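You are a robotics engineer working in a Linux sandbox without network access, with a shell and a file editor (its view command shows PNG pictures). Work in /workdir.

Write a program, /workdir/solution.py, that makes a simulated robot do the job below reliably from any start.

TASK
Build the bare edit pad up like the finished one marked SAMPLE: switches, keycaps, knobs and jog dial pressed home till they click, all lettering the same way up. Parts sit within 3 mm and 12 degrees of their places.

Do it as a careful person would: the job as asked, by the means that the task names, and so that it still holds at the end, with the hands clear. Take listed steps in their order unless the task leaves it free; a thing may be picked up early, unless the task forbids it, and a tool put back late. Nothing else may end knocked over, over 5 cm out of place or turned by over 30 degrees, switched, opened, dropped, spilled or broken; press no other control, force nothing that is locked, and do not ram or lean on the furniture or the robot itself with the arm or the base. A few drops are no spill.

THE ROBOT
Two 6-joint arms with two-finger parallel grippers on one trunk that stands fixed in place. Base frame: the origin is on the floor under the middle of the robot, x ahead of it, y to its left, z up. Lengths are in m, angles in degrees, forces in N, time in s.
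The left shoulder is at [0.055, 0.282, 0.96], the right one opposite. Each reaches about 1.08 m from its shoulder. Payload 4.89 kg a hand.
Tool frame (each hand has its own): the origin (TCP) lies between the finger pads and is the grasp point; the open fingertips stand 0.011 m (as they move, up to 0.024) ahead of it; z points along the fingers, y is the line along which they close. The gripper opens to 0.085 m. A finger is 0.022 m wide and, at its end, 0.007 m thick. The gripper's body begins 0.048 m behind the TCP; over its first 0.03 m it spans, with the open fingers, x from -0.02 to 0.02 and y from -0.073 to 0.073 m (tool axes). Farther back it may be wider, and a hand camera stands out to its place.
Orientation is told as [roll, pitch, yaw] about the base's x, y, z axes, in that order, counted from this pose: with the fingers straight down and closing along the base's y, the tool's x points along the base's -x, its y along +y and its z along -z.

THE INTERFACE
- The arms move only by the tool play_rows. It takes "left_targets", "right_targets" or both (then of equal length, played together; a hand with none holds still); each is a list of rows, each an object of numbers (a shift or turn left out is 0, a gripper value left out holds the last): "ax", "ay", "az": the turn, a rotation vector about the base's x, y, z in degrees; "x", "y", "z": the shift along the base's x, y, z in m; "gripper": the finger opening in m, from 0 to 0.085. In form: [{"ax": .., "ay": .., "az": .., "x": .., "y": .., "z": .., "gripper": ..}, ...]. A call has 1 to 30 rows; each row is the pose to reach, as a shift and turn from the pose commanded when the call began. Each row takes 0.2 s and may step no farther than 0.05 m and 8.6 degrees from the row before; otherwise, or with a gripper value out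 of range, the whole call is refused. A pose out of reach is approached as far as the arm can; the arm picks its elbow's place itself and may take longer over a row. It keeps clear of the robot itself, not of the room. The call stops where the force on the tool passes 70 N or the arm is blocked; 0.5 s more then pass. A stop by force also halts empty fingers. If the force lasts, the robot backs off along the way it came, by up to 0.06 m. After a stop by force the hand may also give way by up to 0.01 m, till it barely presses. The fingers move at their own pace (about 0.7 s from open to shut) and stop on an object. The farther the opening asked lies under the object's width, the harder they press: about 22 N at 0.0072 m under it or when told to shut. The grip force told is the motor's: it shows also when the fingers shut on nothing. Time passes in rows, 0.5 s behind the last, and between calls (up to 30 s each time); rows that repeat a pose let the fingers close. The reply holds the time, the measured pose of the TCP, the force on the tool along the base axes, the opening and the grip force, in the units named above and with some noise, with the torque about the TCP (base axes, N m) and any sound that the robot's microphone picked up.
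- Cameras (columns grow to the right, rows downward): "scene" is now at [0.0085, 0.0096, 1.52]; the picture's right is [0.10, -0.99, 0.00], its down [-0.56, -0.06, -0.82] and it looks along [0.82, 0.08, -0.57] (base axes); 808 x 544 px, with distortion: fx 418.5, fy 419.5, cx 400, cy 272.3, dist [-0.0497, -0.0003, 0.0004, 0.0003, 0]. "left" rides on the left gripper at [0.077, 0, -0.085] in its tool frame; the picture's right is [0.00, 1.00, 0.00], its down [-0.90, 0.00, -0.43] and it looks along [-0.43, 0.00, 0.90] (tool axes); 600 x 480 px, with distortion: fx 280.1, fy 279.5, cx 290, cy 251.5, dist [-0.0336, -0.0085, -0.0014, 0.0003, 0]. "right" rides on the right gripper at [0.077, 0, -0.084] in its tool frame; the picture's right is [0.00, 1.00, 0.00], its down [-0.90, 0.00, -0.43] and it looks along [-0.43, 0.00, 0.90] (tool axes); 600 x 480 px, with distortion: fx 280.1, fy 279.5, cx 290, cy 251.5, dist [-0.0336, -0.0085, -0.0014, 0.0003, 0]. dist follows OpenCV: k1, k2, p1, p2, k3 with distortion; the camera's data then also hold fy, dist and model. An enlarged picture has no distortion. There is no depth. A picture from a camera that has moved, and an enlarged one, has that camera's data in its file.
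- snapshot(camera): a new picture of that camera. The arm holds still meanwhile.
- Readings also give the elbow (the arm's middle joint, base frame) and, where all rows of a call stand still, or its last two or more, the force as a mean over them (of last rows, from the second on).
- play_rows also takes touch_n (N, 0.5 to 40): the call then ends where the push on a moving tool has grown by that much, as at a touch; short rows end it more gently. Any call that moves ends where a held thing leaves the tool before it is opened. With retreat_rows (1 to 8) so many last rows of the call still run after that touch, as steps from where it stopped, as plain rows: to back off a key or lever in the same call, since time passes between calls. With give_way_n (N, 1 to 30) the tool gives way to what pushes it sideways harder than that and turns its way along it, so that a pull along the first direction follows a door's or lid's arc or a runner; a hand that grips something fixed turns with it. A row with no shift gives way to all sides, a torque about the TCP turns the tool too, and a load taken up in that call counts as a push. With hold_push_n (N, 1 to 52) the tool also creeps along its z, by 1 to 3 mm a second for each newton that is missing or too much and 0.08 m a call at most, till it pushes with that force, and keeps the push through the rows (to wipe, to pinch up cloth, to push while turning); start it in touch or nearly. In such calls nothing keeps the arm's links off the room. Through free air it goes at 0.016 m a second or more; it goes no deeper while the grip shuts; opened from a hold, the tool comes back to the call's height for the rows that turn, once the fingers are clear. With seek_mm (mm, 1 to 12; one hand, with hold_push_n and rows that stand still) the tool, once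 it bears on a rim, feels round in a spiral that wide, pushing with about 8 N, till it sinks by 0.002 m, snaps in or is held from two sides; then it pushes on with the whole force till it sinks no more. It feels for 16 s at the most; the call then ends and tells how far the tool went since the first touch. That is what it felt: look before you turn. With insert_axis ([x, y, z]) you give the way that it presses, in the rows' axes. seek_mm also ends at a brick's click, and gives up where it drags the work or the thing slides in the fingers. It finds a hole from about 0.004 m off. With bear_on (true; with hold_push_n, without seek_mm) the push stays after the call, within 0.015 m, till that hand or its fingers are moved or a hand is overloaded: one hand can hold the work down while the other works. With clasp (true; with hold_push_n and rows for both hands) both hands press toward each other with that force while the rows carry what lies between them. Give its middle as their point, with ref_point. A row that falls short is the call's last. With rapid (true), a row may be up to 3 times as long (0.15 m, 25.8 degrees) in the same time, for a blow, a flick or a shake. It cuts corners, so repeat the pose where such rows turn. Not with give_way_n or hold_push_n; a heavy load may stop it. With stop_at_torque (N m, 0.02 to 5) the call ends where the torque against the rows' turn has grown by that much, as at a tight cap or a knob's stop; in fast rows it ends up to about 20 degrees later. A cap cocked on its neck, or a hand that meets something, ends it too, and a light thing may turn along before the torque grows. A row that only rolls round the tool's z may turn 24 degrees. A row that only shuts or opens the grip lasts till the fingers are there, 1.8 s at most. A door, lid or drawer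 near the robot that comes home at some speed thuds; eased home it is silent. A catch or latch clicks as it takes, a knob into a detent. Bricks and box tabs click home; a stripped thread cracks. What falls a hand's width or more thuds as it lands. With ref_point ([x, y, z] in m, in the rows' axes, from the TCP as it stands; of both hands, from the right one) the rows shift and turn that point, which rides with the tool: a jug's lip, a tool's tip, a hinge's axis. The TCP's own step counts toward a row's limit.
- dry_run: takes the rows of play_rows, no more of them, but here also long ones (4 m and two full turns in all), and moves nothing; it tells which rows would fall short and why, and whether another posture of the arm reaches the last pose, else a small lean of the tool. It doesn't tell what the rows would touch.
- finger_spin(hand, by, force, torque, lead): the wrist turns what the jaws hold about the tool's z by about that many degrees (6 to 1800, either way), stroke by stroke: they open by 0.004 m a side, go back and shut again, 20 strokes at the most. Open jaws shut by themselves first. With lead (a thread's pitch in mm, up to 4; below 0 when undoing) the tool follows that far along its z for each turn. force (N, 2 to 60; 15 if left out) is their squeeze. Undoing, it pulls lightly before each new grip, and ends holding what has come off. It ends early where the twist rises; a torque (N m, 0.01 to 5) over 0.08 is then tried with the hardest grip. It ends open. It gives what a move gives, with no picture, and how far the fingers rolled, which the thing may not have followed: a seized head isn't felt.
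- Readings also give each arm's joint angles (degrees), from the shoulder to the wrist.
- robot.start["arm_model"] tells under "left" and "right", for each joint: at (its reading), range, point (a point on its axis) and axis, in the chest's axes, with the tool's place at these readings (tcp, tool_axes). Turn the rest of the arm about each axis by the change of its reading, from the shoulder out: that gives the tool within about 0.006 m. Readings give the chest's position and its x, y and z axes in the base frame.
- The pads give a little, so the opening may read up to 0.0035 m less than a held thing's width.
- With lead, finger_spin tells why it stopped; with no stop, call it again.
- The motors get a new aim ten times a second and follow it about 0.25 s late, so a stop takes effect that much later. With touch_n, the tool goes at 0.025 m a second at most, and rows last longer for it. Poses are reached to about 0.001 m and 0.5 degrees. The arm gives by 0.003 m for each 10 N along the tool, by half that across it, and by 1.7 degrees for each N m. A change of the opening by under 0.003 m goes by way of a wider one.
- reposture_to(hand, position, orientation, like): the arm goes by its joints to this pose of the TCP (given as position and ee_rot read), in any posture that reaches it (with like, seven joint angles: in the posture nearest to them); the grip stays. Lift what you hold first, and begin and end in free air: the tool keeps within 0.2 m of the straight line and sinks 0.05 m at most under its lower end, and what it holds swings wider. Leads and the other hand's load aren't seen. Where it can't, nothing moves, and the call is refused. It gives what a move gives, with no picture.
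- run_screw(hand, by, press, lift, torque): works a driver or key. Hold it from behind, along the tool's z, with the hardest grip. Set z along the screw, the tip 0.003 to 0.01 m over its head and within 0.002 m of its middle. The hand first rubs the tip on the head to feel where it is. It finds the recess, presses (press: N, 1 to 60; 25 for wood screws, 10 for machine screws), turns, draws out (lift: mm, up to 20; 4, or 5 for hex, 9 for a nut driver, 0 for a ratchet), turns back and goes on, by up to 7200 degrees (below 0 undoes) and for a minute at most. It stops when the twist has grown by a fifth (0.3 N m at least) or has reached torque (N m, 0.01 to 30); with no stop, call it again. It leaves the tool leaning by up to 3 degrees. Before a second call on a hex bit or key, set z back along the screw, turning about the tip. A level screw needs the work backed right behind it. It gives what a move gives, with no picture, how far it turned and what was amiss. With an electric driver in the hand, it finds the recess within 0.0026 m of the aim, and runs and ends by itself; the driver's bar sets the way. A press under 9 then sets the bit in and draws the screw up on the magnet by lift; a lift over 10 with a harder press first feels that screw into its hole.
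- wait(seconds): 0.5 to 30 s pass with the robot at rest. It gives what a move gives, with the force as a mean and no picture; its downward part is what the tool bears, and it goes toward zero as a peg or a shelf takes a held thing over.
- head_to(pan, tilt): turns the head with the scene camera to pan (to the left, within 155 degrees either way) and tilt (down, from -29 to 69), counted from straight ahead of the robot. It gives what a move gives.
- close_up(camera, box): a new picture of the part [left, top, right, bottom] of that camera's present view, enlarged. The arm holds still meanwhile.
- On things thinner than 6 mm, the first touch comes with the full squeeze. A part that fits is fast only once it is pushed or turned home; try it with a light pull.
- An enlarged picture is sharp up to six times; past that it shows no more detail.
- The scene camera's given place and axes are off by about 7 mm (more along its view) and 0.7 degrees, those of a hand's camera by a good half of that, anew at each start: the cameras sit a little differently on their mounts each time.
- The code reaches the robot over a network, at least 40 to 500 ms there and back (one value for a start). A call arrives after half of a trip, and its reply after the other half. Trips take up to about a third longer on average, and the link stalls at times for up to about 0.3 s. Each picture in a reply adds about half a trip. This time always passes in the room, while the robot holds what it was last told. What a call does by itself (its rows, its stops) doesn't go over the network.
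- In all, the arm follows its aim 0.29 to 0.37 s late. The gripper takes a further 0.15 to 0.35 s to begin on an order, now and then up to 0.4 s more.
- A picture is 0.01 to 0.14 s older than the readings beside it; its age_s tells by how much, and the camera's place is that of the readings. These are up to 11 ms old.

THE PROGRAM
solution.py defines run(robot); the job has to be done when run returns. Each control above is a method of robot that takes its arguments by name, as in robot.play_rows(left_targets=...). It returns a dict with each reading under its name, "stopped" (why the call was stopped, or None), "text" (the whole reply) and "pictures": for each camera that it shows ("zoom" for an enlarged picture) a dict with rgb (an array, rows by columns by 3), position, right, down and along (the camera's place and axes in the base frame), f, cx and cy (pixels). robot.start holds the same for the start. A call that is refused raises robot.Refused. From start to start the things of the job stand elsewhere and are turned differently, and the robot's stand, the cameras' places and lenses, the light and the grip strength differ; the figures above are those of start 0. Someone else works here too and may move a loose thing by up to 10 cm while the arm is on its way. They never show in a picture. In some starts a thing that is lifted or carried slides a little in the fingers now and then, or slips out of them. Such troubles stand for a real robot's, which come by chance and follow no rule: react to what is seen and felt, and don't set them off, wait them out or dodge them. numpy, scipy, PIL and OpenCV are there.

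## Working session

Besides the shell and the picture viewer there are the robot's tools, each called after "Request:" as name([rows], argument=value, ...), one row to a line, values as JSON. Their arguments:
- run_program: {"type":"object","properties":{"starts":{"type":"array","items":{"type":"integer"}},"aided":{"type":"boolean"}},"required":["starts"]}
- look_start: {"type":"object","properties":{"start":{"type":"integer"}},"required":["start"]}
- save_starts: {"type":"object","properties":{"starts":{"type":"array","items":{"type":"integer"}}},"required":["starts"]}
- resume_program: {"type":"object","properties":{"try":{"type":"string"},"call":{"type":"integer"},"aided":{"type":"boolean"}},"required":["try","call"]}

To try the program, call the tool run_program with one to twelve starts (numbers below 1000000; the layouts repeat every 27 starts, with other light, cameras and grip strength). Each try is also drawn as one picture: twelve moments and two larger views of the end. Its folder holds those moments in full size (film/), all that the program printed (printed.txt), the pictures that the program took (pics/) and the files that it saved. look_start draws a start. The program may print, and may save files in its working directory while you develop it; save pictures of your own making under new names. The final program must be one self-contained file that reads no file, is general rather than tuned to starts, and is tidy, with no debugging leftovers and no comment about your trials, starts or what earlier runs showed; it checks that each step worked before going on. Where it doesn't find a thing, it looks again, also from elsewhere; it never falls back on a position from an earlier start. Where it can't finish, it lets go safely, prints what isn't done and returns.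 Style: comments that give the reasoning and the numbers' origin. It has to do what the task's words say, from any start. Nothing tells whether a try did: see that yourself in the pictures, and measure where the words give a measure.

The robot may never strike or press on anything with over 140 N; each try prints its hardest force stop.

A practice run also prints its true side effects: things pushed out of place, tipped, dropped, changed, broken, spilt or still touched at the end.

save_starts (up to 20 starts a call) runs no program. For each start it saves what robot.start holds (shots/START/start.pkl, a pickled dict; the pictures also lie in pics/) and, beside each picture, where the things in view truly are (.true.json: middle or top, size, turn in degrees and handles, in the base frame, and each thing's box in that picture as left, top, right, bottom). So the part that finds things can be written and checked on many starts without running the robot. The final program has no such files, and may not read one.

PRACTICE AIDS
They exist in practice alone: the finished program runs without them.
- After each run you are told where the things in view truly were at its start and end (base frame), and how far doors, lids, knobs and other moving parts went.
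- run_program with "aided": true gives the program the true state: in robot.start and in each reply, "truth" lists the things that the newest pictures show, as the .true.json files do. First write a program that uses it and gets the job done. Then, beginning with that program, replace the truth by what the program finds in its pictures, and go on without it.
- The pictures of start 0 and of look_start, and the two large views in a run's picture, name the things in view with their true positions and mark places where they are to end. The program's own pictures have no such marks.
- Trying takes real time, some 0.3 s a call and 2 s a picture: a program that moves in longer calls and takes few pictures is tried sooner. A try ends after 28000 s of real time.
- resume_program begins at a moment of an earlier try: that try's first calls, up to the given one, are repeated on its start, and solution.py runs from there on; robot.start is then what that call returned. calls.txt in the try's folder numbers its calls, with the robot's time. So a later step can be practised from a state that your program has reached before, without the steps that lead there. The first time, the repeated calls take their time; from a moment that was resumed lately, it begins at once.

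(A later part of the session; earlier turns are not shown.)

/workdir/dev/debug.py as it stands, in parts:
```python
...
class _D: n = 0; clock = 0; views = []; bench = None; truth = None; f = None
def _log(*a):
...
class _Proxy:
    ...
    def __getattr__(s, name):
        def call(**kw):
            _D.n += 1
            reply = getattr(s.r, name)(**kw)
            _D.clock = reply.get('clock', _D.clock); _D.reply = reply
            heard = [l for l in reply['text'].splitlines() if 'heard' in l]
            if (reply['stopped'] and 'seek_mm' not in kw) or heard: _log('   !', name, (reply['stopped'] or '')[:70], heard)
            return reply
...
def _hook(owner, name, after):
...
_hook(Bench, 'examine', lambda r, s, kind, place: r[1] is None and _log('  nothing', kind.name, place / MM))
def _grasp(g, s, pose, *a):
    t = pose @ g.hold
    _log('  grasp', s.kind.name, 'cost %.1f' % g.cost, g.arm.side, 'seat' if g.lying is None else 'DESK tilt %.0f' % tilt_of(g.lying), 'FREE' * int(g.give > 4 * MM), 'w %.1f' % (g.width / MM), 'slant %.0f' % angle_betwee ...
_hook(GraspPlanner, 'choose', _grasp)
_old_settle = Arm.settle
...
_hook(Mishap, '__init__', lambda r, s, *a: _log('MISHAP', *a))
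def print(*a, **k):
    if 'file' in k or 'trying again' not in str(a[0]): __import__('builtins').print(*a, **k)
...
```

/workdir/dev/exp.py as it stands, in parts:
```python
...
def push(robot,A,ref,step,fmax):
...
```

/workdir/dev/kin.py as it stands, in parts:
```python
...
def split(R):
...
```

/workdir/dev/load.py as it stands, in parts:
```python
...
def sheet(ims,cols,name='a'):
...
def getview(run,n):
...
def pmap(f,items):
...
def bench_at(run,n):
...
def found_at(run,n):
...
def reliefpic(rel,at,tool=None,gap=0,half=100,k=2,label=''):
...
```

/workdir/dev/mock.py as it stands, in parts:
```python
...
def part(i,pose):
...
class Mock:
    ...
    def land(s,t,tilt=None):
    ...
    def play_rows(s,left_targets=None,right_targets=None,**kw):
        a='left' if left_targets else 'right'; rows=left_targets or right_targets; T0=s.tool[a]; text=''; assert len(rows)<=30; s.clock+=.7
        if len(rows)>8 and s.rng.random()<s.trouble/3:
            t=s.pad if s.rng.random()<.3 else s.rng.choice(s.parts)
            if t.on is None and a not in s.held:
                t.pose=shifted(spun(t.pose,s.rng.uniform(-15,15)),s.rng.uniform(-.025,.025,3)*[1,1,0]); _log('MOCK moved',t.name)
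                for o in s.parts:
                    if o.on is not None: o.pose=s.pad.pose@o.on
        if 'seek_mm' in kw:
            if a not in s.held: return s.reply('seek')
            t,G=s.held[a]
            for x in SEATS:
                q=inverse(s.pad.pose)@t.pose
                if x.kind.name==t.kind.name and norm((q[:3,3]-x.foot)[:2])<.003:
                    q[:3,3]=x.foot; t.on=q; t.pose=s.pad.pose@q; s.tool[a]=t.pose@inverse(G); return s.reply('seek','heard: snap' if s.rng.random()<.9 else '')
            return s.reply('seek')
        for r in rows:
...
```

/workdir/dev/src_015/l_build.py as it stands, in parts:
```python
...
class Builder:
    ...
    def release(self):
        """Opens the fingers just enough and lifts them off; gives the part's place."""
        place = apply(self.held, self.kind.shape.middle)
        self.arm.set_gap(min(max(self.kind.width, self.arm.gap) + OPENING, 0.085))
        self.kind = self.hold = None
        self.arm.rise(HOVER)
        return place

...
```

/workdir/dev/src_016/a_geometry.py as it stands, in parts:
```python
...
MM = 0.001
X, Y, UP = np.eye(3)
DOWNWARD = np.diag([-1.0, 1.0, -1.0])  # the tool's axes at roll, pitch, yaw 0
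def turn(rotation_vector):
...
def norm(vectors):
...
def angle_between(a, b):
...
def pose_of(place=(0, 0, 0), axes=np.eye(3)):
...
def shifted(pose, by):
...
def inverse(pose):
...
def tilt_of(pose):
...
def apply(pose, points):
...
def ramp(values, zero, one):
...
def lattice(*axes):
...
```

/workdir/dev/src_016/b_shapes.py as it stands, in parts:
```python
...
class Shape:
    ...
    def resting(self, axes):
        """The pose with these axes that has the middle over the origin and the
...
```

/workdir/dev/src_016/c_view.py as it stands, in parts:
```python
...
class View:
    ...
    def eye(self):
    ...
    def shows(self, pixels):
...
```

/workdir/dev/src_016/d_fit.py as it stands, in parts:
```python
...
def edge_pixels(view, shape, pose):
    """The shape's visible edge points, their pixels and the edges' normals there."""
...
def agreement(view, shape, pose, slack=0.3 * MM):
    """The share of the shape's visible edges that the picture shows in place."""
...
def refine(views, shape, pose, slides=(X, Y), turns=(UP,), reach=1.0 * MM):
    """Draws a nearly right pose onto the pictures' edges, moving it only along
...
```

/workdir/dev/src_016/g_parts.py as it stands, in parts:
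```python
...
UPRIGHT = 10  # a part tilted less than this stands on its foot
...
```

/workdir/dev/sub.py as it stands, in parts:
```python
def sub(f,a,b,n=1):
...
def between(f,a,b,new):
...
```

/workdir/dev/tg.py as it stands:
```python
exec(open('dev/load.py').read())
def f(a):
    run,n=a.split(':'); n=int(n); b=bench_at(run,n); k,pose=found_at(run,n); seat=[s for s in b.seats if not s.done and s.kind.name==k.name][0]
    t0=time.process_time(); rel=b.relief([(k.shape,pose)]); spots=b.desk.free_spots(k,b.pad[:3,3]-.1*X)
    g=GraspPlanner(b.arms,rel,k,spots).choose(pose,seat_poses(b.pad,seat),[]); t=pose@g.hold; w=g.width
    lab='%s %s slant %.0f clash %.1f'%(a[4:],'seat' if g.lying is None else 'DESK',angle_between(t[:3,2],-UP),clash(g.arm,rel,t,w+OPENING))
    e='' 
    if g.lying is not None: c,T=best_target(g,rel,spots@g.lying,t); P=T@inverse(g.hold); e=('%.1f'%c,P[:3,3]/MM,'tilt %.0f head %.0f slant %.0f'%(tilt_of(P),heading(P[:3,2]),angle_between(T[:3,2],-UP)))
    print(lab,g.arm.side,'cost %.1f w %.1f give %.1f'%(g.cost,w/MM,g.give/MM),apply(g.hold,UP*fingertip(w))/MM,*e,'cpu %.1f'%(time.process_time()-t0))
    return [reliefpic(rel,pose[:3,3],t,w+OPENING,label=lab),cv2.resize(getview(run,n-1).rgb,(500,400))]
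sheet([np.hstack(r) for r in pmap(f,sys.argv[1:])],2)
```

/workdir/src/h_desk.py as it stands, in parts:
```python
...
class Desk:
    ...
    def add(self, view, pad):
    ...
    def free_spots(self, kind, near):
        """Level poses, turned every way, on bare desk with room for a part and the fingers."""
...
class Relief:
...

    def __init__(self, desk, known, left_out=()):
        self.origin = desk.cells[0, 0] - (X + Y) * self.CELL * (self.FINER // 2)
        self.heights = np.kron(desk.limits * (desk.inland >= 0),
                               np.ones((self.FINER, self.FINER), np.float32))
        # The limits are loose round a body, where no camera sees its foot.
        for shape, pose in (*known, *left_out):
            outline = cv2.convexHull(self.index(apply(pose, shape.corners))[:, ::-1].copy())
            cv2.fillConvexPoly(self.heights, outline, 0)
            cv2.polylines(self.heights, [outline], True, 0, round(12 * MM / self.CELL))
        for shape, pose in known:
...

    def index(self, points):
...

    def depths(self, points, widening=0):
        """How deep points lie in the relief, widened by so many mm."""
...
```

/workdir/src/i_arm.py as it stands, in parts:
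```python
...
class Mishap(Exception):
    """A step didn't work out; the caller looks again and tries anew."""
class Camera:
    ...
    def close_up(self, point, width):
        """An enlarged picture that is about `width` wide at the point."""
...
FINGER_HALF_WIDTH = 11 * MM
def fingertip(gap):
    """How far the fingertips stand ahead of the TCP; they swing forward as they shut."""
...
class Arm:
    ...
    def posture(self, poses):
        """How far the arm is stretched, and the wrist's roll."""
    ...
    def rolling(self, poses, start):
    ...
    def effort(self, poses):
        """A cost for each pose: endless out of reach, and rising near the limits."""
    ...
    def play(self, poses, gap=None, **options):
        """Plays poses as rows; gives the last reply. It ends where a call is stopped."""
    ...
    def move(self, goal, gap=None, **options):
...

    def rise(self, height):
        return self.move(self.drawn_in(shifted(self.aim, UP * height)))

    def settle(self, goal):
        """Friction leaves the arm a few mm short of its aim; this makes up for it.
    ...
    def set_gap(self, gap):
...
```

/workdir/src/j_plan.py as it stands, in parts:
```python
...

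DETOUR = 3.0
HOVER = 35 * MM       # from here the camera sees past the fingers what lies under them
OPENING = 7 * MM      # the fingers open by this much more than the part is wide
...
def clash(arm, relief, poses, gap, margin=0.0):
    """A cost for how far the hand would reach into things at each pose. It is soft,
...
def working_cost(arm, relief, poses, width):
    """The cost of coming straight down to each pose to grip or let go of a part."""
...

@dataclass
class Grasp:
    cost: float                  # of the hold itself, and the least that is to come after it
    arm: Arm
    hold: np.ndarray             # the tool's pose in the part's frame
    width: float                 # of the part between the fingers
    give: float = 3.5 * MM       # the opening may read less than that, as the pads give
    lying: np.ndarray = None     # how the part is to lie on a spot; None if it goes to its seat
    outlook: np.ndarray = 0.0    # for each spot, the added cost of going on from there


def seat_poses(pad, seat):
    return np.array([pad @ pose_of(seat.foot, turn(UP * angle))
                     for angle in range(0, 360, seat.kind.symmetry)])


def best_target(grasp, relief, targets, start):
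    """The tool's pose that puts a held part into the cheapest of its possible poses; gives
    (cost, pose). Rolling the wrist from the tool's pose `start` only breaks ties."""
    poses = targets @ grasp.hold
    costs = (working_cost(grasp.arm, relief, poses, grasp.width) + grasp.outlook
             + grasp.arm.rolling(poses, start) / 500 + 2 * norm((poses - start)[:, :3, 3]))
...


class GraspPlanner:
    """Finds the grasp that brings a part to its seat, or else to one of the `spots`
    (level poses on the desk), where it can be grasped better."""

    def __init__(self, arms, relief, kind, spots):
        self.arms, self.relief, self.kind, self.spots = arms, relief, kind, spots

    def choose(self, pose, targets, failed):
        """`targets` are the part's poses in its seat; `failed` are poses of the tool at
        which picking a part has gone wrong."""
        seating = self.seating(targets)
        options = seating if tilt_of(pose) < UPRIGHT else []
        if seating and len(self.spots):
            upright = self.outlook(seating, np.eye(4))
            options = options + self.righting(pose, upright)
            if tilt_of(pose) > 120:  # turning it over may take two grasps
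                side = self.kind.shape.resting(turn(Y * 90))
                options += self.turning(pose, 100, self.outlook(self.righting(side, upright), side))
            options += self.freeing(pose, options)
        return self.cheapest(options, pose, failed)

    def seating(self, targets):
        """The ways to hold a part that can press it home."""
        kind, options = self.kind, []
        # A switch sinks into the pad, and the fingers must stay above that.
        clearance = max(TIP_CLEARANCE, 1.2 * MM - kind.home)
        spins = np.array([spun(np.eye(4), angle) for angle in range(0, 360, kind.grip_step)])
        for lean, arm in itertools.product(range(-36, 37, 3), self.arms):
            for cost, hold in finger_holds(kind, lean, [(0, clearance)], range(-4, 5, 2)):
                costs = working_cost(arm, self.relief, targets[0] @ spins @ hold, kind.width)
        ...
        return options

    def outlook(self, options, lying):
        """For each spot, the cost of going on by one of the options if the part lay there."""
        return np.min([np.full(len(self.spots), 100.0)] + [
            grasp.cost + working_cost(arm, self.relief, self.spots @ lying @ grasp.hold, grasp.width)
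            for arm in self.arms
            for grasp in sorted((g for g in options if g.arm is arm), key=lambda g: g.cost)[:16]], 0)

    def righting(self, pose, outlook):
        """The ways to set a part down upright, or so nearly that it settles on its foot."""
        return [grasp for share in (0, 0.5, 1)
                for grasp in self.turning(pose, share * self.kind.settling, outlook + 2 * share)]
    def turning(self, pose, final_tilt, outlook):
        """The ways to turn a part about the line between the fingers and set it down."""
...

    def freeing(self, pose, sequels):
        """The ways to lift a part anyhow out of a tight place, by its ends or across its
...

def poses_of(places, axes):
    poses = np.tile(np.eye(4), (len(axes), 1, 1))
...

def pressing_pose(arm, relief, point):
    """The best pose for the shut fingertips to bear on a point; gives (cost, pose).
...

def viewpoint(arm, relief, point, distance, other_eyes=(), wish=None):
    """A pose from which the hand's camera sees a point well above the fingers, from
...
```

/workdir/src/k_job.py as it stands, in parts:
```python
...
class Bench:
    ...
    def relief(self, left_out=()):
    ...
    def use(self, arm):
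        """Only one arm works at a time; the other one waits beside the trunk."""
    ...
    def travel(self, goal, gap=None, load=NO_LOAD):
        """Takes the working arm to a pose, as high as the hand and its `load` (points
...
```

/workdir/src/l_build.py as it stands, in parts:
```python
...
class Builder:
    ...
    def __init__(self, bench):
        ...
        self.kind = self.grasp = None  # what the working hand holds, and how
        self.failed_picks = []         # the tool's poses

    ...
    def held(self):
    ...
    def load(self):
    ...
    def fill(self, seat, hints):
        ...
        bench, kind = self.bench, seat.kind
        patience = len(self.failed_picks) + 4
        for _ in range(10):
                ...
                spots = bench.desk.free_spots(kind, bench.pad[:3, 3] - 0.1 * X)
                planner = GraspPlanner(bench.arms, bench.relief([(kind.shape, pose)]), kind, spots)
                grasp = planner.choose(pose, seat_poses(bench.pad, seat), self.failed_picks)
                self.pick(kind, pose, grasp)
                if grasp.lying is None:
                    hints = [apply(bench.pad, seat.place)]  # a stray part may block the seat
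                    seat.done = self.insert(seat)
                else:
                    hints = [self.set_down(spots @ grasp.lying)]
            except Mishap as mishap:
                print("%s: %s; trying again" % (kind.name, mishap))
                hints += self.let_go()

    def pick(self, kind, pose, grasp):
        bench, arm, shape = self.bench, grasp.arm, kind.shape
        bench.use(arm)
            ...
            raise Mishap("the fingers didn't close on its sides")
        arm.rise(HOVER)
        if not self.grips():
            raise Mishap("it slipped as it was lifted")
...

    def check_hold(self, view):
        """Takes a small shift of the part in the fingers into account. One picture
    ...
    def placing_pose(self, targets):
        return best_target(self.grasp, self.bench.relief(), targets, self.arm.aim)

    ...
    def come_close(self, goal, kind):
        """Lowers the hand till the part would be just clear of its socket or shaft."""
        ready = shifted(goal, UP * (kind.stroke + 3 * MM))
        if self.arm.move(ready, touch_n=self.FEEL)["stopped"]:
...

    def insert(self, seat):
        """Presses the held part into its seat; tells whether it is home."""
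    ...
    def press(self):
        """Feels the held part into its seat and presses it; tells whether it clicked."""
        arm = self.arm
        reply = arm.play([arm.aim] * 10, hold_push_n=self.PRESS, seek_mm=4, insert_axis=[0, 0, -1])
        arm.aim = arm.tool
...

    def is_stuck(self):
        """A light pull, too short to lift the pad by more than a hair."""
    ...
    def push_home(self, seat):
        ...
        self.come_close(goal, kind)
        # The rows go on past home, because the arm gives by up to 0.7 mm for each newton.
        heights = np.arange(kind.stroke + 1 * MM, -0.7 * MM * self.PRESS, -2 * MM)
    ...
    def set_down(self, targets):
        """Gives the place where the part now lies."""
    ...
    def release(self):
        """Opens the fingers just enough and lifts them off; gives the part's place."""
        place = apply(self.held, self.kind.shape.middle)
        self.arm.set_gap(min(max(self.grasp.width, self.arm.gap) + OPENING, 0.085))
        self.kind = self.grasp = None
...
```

```bash
cd /workdir; export OMP_NUM_THREADS=1; python - <<'E'
exec(open('dev/sub.py').read())
between('j_plan.py','@dataclass\nclass Grasp:','def seat_poses','''@dataclass
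class Grasp:
    cost: float                # of the hold itself, and the least that is to come after it
    arm: Arm
    hold: np.ndarray           # the tool's pose in the part's frame
    lying: np.ndarray = None   # how the part is to lie on a spot; None if it goes to its seat
    outlook: np.ndarray = 0.0  # for each spot, the added cost of going on from there


@dataclass
class Drag:
    """The shut fingertips bear on a part and draw it out of a tight or distant place."""
    arm: Arm
    hold: np.ndarray           # the tool's pose in the part's frame
    way: np.ndarray


''')
sub('j_plan.py','def best_target(grasp, relief, targets, start):','def best_target(kind, grasp, relief, targets, start):')
sub('j_plan.py','relief, poses, grasp.width) + grasp.outlook','relief, poses, kind.width) + grasp.outlook')
between('j_plan.py','class GraspPlanner:','    def seating','''class GraspPlanner:
    """Finds the grasp that brings a part to its seat, or else to one of the `spots`
    (level poses on the desk), where it can be grasped better. `failed` are poses of
    the tool at which getting hold of a part has gone wrong."""

    def __init__(self, arms, relief, kind, spots, failed):
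        self.arms, self.relief, self.kind = arms, relief, kind
        self.spots, self.failed = spots, failed

    def choose(self, pose, targets):
        """A Grasp or a Drag for the part at `pose`; `targets` are its poses in the seat."""
        seating = self.seating(targets)
        options = seating if tilt_of(pose) < UPRIGHT else []
        if seating and len(self.spots):
            upright = self.outlook(seating, np.eye(4))
            options = options + self.righting(pose, upright)
            if tilt_of(pose) > 120:  # turning it over may take two grasps
                side = self.kind.shape.resting(turn(Y * 90))
                options += self.turning(pose, 100, self.outlook(self.righting(side, upright), side))
        options.sort(key=lambda grasp: grasp.cost)
        plans = [self.cheapest(options, pose)]
        if options and plans[0][0] > options[0].cost + 2 * DETOUR:
            plans += self.dragging(options, pose)
        cost, plan = min(plans, key=lambda pair: pair[0])
        if not np.isfinite(cost):
            raise Mishap("it is out of reach")
        return plan

''')
between('j_plan.py','    def outlook(self','    def righting','''    def outlook(self, options, lying):
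        """For each spot, the cost of going on by one of the options if the part lay there."""
        costs = [np.full(len(self.spots), HOPELESS)]
        for arm in self.arms:
            for grasp in sorted((g for g in options if g.arm is arm), key=lambda g: g.cost)[:16]:
                poses = self.spots @ lying @ grasp.hold
                costs.append(grasp.cost + working_cost(arm, self.relief, poses, self.kind.width))
        return np.min(costs, axis=0)

''')
between('j_plan.py','    def freeing(self','def poses_of','''    def repetition(self, poses):
        """A cost for coming down in a way that has already failed."""
        costs = np.zeros(len(poses))
        for tool in self.failed:
            apart = norm((poses - tool) @ [0, 0, fingertip(0), 1])
            _, closing, ahead = abs((poses * tool)[:, :3, :3].sum(1)).T
            costs += 12 * ramp(apart, 20 * MM, 0) * ramp(closing, 0.8, 1) * ramp(ahead, 0.7, 1)
        return costs

    def gripping(self, options, pose):
        """Each option's cost, together with that of gripping the part at `pose`."""
        starts = pose @ np.reshape([grasp.hold for grasp in options], (-1, 4, 4))
        costs = self.repetition(starts) + [grasp.cost for grasp in options]
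        for arm in self.arms:
            these = np.array([grasp.arm is arm for grasp in options], bool)
            costs[these] += (working_cost(arm, self.relief, starts[these], self.kind.width)
                             + norm((starts[these] - arm.aim)[:, :3, 3])
                             + abs(arm.posture(starts[these])[1]) / 1000)
        return costs

    def cheapest(self, options, pose):
        """The best option, with the cost of setting the part down; gives (cost, grasp)."""
        costs, best = self.gripping(options, pose), (np.inf, None)
        for number in np.argsort(costs):
            cost, grasp = costs[number], options[number]
            if cost >= best[0]:
                break
            if grasp.lying is not None:
                cost += best_target(self.kind, grasp, self.relief, self.spots @ grasp.lying,
                                    pose @ grasp.hold)[0]
            if cost < best[0]:
                best = cost, grasp
        return best

    def dragging(self, options, pose):
        """(cost, Drag) for straight ways, each with the cost of the grasp at its end."""
        corners = apply(pose, self.kind.shape.corners)
        top = corners[corners[:, 2] > corners[:, 2].max() - 0.8 * MM].mean(0)
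        sequels = options[:100] + options[100::len(options) // 300 + 1]
        bearings = [(arm, *pressing_pose(arm, self.relief, top, 30, self.repetition))
                    for arm in self.arms]
        for angle, length in lattice(range(0, 360, 30), (15, 30, 55)):
            way = turn(UP * angle) @ X * length * MM
            stations = np.linspace(0, way, 6)[1:]
            blocked = ramp(self.relief.depths(corners + stations[:, None]), 2 * MM, 8 * MM)
            onward = (min(self.gripping(sequels, shifted(pose, way)).min(), HOPELESS)
                      + 60 * blocked.mean(1).max() + length / 40 + 2 * DETOUR)
            if self.relief.inland(top + way) > 20 * MM:
                for arm, cost, tool in bearings:
                    poses = np.array([shifted(tool, station) for station in stations])
                    cost += (arm.effort(poses) + clash(arm, self.relief, poses, 0)).max()
                    yield cost + onward, Drag(arm, inverse(pose) @ tool, way)


''')
sub('j_plan.py','DETOUR = 3.0\n','DETOUR, HOPELESS = 3.0, 100.0\n')
between('j_plan.py','def pressing_pose','def viewpoint','''def pressing_pose(arm, relief, point, easy_lean=10, extra_cost=lambda poses: 0):
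    """The best pose for the shut fingertips to bear on a point; gives (cost, pose).
    Where the hand has to lean, they bear with their lower edge."""
    yaws, leans = lattice(range(0, 360, 15), range(-45, 46, 5)).T
    axes = turn(np.outer(yaws, UP)) @ turn(np.outer(leans, Y)) @ DOWNWARD
    edge = -np.sign(leans)[:, None] * (FINGER_HALF_WIDTH - 1 * MM)
    poses = poses_of(point - edge * axes[..., 0] - fingertip(0) * axes[..., 2], axes)
    costs = (arm.effort(poses) + arm.effort(pose_of(UP * HOVER) @ poses) + (leans / easy_lean) ** 2
             + clash(arm, relief, poses, 0, margin=-1 * MM) + arm.rolling(poses, arm.aim) / 300
             + extra_cost(poses))
    return costs.min(), poses[costs.argmin()]


''')
sub('h_desk.py','''    def __init__(self, desk, known, left_out=()):
''','''    def __init__(self, desk, known, left_out=()):
        self.desk = desk
''')
sub('h_desk.py','''    def depths(self''','''    def inland(self, point):
        return self.desk.inland[tuple(self.index(point) // self.FINER)]

    def depths(self''')
# builder
between('l_build.py','                planner = GraspPlanner(','            except Mishap as mishap','''                planner = GraspPlanner(bench.arms, bench.relief([(kind.shape, pose)]), kind,
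                                       spots, self.failures)
                plan = planner.choose(pose, seat_poses(bench.pad, seat))
                if isinstance(plan, Drag):
                    self.drag(kind, pose, plan)
                    hints.insert(0, hints[0] + plan.way)
                    continue
                self.pick(kind, pose, plan)
                if plan.lying is None:
                    hints = [apply(bench.pad, seat.place)]  # a stray part may block the seat
                    seat.done = self.insert(seat)
                else:
                    hints = [self.set_down(spots @ plan.lying)]
''')
between('l_build.py','    def pick(self','    def check_hold','''    def approach(self, kind, pose, plan, gap):
        """Brings the hand over a part and makes sure that it is still there; gives the
        tool's pose at the part. That counts as a failure until it has worked."""
        arm, shape = plan.arm, kind.shape
        self.bench.use(arm)
        self.failures.append(pose @ plan.hold)
        self.bench.travel(shifted(pose @ plan.hold, UP * HOVER), gap)
        view = arm.camera.close_up(apply(pose, shape.middle), 0.04 + kind.width)
        if view.shows(edge_pixels(view, shape, pose)[1]).mean() > 0.5:
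            pose = refine([view], shape, pose, reach=1.5 * MM)
            if agreement(view, shape, pose) < 0.45:
                raise Mishap("it is no longer where it was")
        return pose @ plan.hold

    def descend(self, goal):
        """Comes down by feel. Friction alone leaves the arm up to 4 mm short."""
        touched = self.arm.move(goal, touch_n=self.FEEL)["stopped"]
        if (self.arm.tool - goal)[2, 3] > (2 if touched else 7) * MM:
            raise Mishap("the hand was stopped on its way down")
        self.arm.settle(goal)

    def bear_on(self, goal, start, force):
        """Lowers the fingertips from `start` above a pose till they push with the force;
        gives their height over it. The arm gives by up to 0.7 mm for each newton."""
        heights = np.arange(start - 2 * MM, -(3 + 0.7 * force) * MM, -2 * MM)
        self.arm.play([shifted(goal, UP * height) for height in heights], touch_n=force)
        return (self.arm.tool - goal)[2, 3]

    def drag(self, kind, pose, plan):
        arm, goal = plan.arm, self.approach(kind, pose, plan, 0)
        self.descend(shifted(goal, UP * 6 * MM))
        if self.bear_on(goal, 6 * MM, self.DRAG) > 3 * MM:
            raise Mishap("the fingertips don't reach it")
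        shares = np.linspace(-0.15, 1, 24).clip(0)
        arm.push([shifted(arm.aim, plan.way * share) for share in shares], self.DRAG)
        arm.rise(HOVER)

    def pick(self, kind, pose, grasp):
        arm, goal = grasp.arm, self.approach(kind, pose, grasp, kind.width + OPENING)
        height = np.ptp(apply(pose, kind.shape.corners)[:, 2])
        self.descend(shifted(goal, UP * min(height, HOVER)))
        self.descend(goal)
        arm.set_gap(0)
        # The fingers centre the part between them; across them it stays where it was.
        miss = (inverse(goal) @ arm.tool)[:3, 3]
        self.kind, self.grasp = kind, replace(grasp, hold=grasp.hold @ pose_of(miss * [1, 0, 1]))
        if not self.grips():
            self.release()
            raise Mishap("the fingers didn't close on its sides")
        arm.rise(HOVER)
        if not self.grips():
            raise Mishap("it slipped as it was lifted")
        self.failures.pop()

    def grips(self):
        """The pads give, so the opening may read 3.5 mm less than the part is wide."""
        return -3.5 * MM < self.arm.gap - self.kind.width < 2 * MM

''')
sub('l_build.py','self.failed_picks = []         # the tool\'s poses','self.failures = []             # poses of the tool at which no part came up')
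sub('l_build.py','len(self.failed_picks) + 4','len(self.failures) + 5')
sub('l_build.py','self.failed_picks','self.failures')
sub('l_build.py','best_target(self.grasp,','best_target(self.kind, self.grasp,')
between('l_build.py','        ready = shifted(goal, UP * (kind.stroke','    def insert','''        self.descend(shifted(goal, UP * (kind.stroke + 3 * MM)))

''')
between('l_build.py','''        arm = self.arm
        reply = arm.play([arm.aim] * 10''','    def is_stuck','''        return "snap" in self.arm.push([self.arm.aim] * 10, self.PRESS, seek_mm=4)["text"]

''')
between('l_build.py','        # The rows go on past home','        arm.rise(HOVER)\n        return abs','''        height = self.bear_on(goal, kind.stroke + 3 * MM, self.PRESS)
''')
sub('l_build.py','max(self.grasp.width, self.arm.gap)','max(self.kind.width, self.arm.gap)')
sub('i_arm.py','''    def rise(self''','''    def push(self, poses, force, **options):
        """Plays poses while pushing straight down."""
        reply = self.play(poses, hold_push_n=force, insert_axis=[0, 0, -1], **options)
        self.aim = self.tool
        return reply

    def rise(self''')
between('dev/debug.py','def _grasp(g','_hook(GraspPlanner','''def _grasp(g, s, pose, *a):
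    t = pose @ g.hold; w = s.kind.width; d = isinstance(g, Drag)
    _log('  grasp', s.kind.name, g.arm.side, 'DRAG %s' % (g.way / MM) if d else 'cost %.1f ' % g.cost + ('seat' if g.lying is None else 'DESK tilt %.0f' % tilt_of(g.lying)), 'slant %.0f' % angle_between(t[:3, 2], -UP), 'lean %.0f' % angle_between(g.hold[:3, 2], -UP), 'tip', apply(g.hold, UP * fingertip(w)) / MM, 'stretch %.3f roll %.0f' % g.arm.posture(t), 'clash %.1f' % clash(g.arm, s.relief, t, 0 if d else w + OPENING), 'cpu %.1f' % _D.dt)
''')
sub('dev/debug.py','''def print(*a''','''_old_play = Arm.play
def _play(s, poses, gap=None, **o):
    B = getattr(_D, 'builder', None)
    if 'truth' in s.robot.start and B and B.kind and len(poses) > 3 and not o and gap is None and norm((poses[0] - poses[-1])[:3, 3]) > .02:
        if not hasattr(_D, 'rng'): _D.rng = np.random.default_rng(int(1e4 * sum(s.robot.start['left_position']))); _D.drops = 0
        if _D.rng.random() < DROP_RATE.get(B.kind.name, DROP_RATE['cap']) and _D.drops < 9:
            _D.drops += 1; k = int(_D.rng.integers(0, len(poses) + 2))
            if k: _old_play(s, poses[:k])
            _old_play(s, (poses + poses[-1:] * 6)[k:k + 4], B.kind.width + .008); r = _old_play(s, [s.aim] * 2, 0)
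            _log('FORCED DROP', B.kind.name, B.held[:3, 3] / MM); return {**r, 'stopped': 'left the tool'}
    return _old_play(s, poses, gap, **o)
Arm.play = _play
DROP_RATE = {'switch': .25, 'cap': .25, 'knob': .35, 'jog dial': .35}
def print(*a''')
sub('dev/debug.py','''            heard = [''','''            if name == 'snapshot' and 'truth' in reply and kw['camera'] != 'scene':
                t = reply['truth']; t = t if isinstance(t, list) else t['things']; _D.truth = _D.truth or set()
                for x in t:
                    if any(w in x['name'] for w in ('key switch', 'keycap', 'small pad', 'jog')):
                        key = (x['name'], *np.round(np.array(x['centre']) / .003))
                        if key not in _D.truth: _D.truth.add(key); _log('      truth', x['name'], np.array(x['centre']) / MM, x.get('yaw'), x.get('tilt'))
            heard = [''')
open('dev/tg.py','w').write('''exec(open('dev/load.py').read())
def f(a):
    run,n=a.split(':'); n=int(n); b=bench_at(run,n); k,pose=found_at(run,n); seat=[s for s in b.seats if not s.done and s.kind.name==k.name][0]
    t0=time.process_time(); rel=b.relief([(k.shape,pose)]); spots=b.desk.free_spots(k,b.pad[:3,3]-.1*X)
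    g=GraspPlanner(b.arms,rel,k,spots,[]).choose(pose,seat_poses(b.pad,seat)); t=pose@g.hold; d=isinstance(g,Drag); w=0 if d else k.width+OPENING
    lab='%s %s slant %.0f clash %.1f'%(a[4:],'DRAG %s'%(g.way/MM).round() if d else 'seat' if g.lying is None else 'DESK',angle_between(t[:3,2],-UP),clash(g.arm,rel,t,w))
    print(lab,g.arm.side,'' if d else 'cost %.1f'%g.cost,apply(g.hold,UP*fingertip(w))/MM,'cpu %.1f'%(time.process_time()-t0))
    return [reliefpic(rel,pose[:3,3],t,w,label=lab),cv2.resize(getview(run,n-1).rgb,(500,400))]
sheet([np.hstack(r) for r in pmap(f,sys.argv[1:])],2)
''')
sub('dev/mock.py','''        if 'seek_mm' in kw:''','''        if 'hold_push_n' in kw and 'seek_mm' not in kw:
            d=np.array([rows[-1][k] for k in 'xyz']); tip=apply(T0,UP*fingertip(0)); t=min(s.parts,key=lambda t:norm(apply(t.pose,t.shape.middle)-tip)); t.pose=shifted(t.pose,d); s.land(t); s.tool[a]=shifted(T0,d); return s.reply()
        if 'seek_mm' in kw:''')
E
dev/build.sh dev/debug.py; grep -m3 "tilt [789][0-9]" runs/015_start2/log.txt | cut -c1-120; python dev/tg.py 016_start119:397 016_start119:418 016_start119:1624 016_start114:540 015_start19:61 016_start115:517 015_start2:$(grep -m1 "id switch.*tilt [789][0-9]" runs/015_start2/log.txt | awk '{print $1}')
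```

```text
2166 solution.py
 336   488   id switch [332, 336] [757.8 118.5 796.6] -> switch q 0.81 [763.  120.6 788. ] yaw -166.7 tilt 90.0 cpu 1.6
 351   513   id switch [347, 351] [755.8 118.9 787.6] -> switch q 0.82 [763.7 121.1 788. ] yaw -166.4 tilt 90.0 cpu 2.3
 366   535   id switch [362, 366] [756.5 119.4 787.6] -> switch q 0.81 [763.7 121.2 788. ] yaw -166.0 tilt 90.0 cpu 1.4multiprocessing.pool.RemoteTraceback: 
"""
Traceback (most recent call last):
  File "/workdir/dev/tg.py", line 5, in f
    g=GraspPlanner(b.arms,rel,k,spots,[]).choose(pose,seat_poses(b.pad,seat)); t=pose@g.hold; d=isinstance(g,Drag); w=0 if d else k.width+OPENING
  File "/workdir/src/j_plan.py", line 107, in choose
    options = options + self.righting(pose, upright)
                        ~~~~~~~~~~~~~^^^^^^^^^^^^^^^
  File "/workdir/src/j_plan.py", line 148, in righting
    for grasp in self.turning(pose, share * self.kind.settling, outlook + 2 * share)]
                 ~~~~~~~~~~~~^^^^^^^^^^^^^^^^^^^^^^^^^^^^^^^^^^^^^^^^^^^^^^^^^^^^^^^
  File "/workdir/src/j_plan.py", line 173, in turning
    options += [Grasp(cost, arm, frame @ hold, kind.width, outlook=outlook,
                ~~~~~^^^^^^^^^^^^^^^^^^^^^^^^^^^^^^^^^^^^^^^^^^^^^^^^^^^^^^
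TypeError: Grasp.__init__() got multiple values for argument 'lying'
"""

The above exception was the direct cause of the following exception:

Traceback (most recent call last):
  File "/workdir/dev/tg.py", line 9, in <module>
    sheet([np.hstack(r) for r in pmap(f,sys.argv[1:])],2)
                                 ~~~~^^^^^^^^^^^^^^^^
  File "<string>", line 62, in pmap
TypeError: Grasp.__init__() got multiple values for argument 'lying'
```

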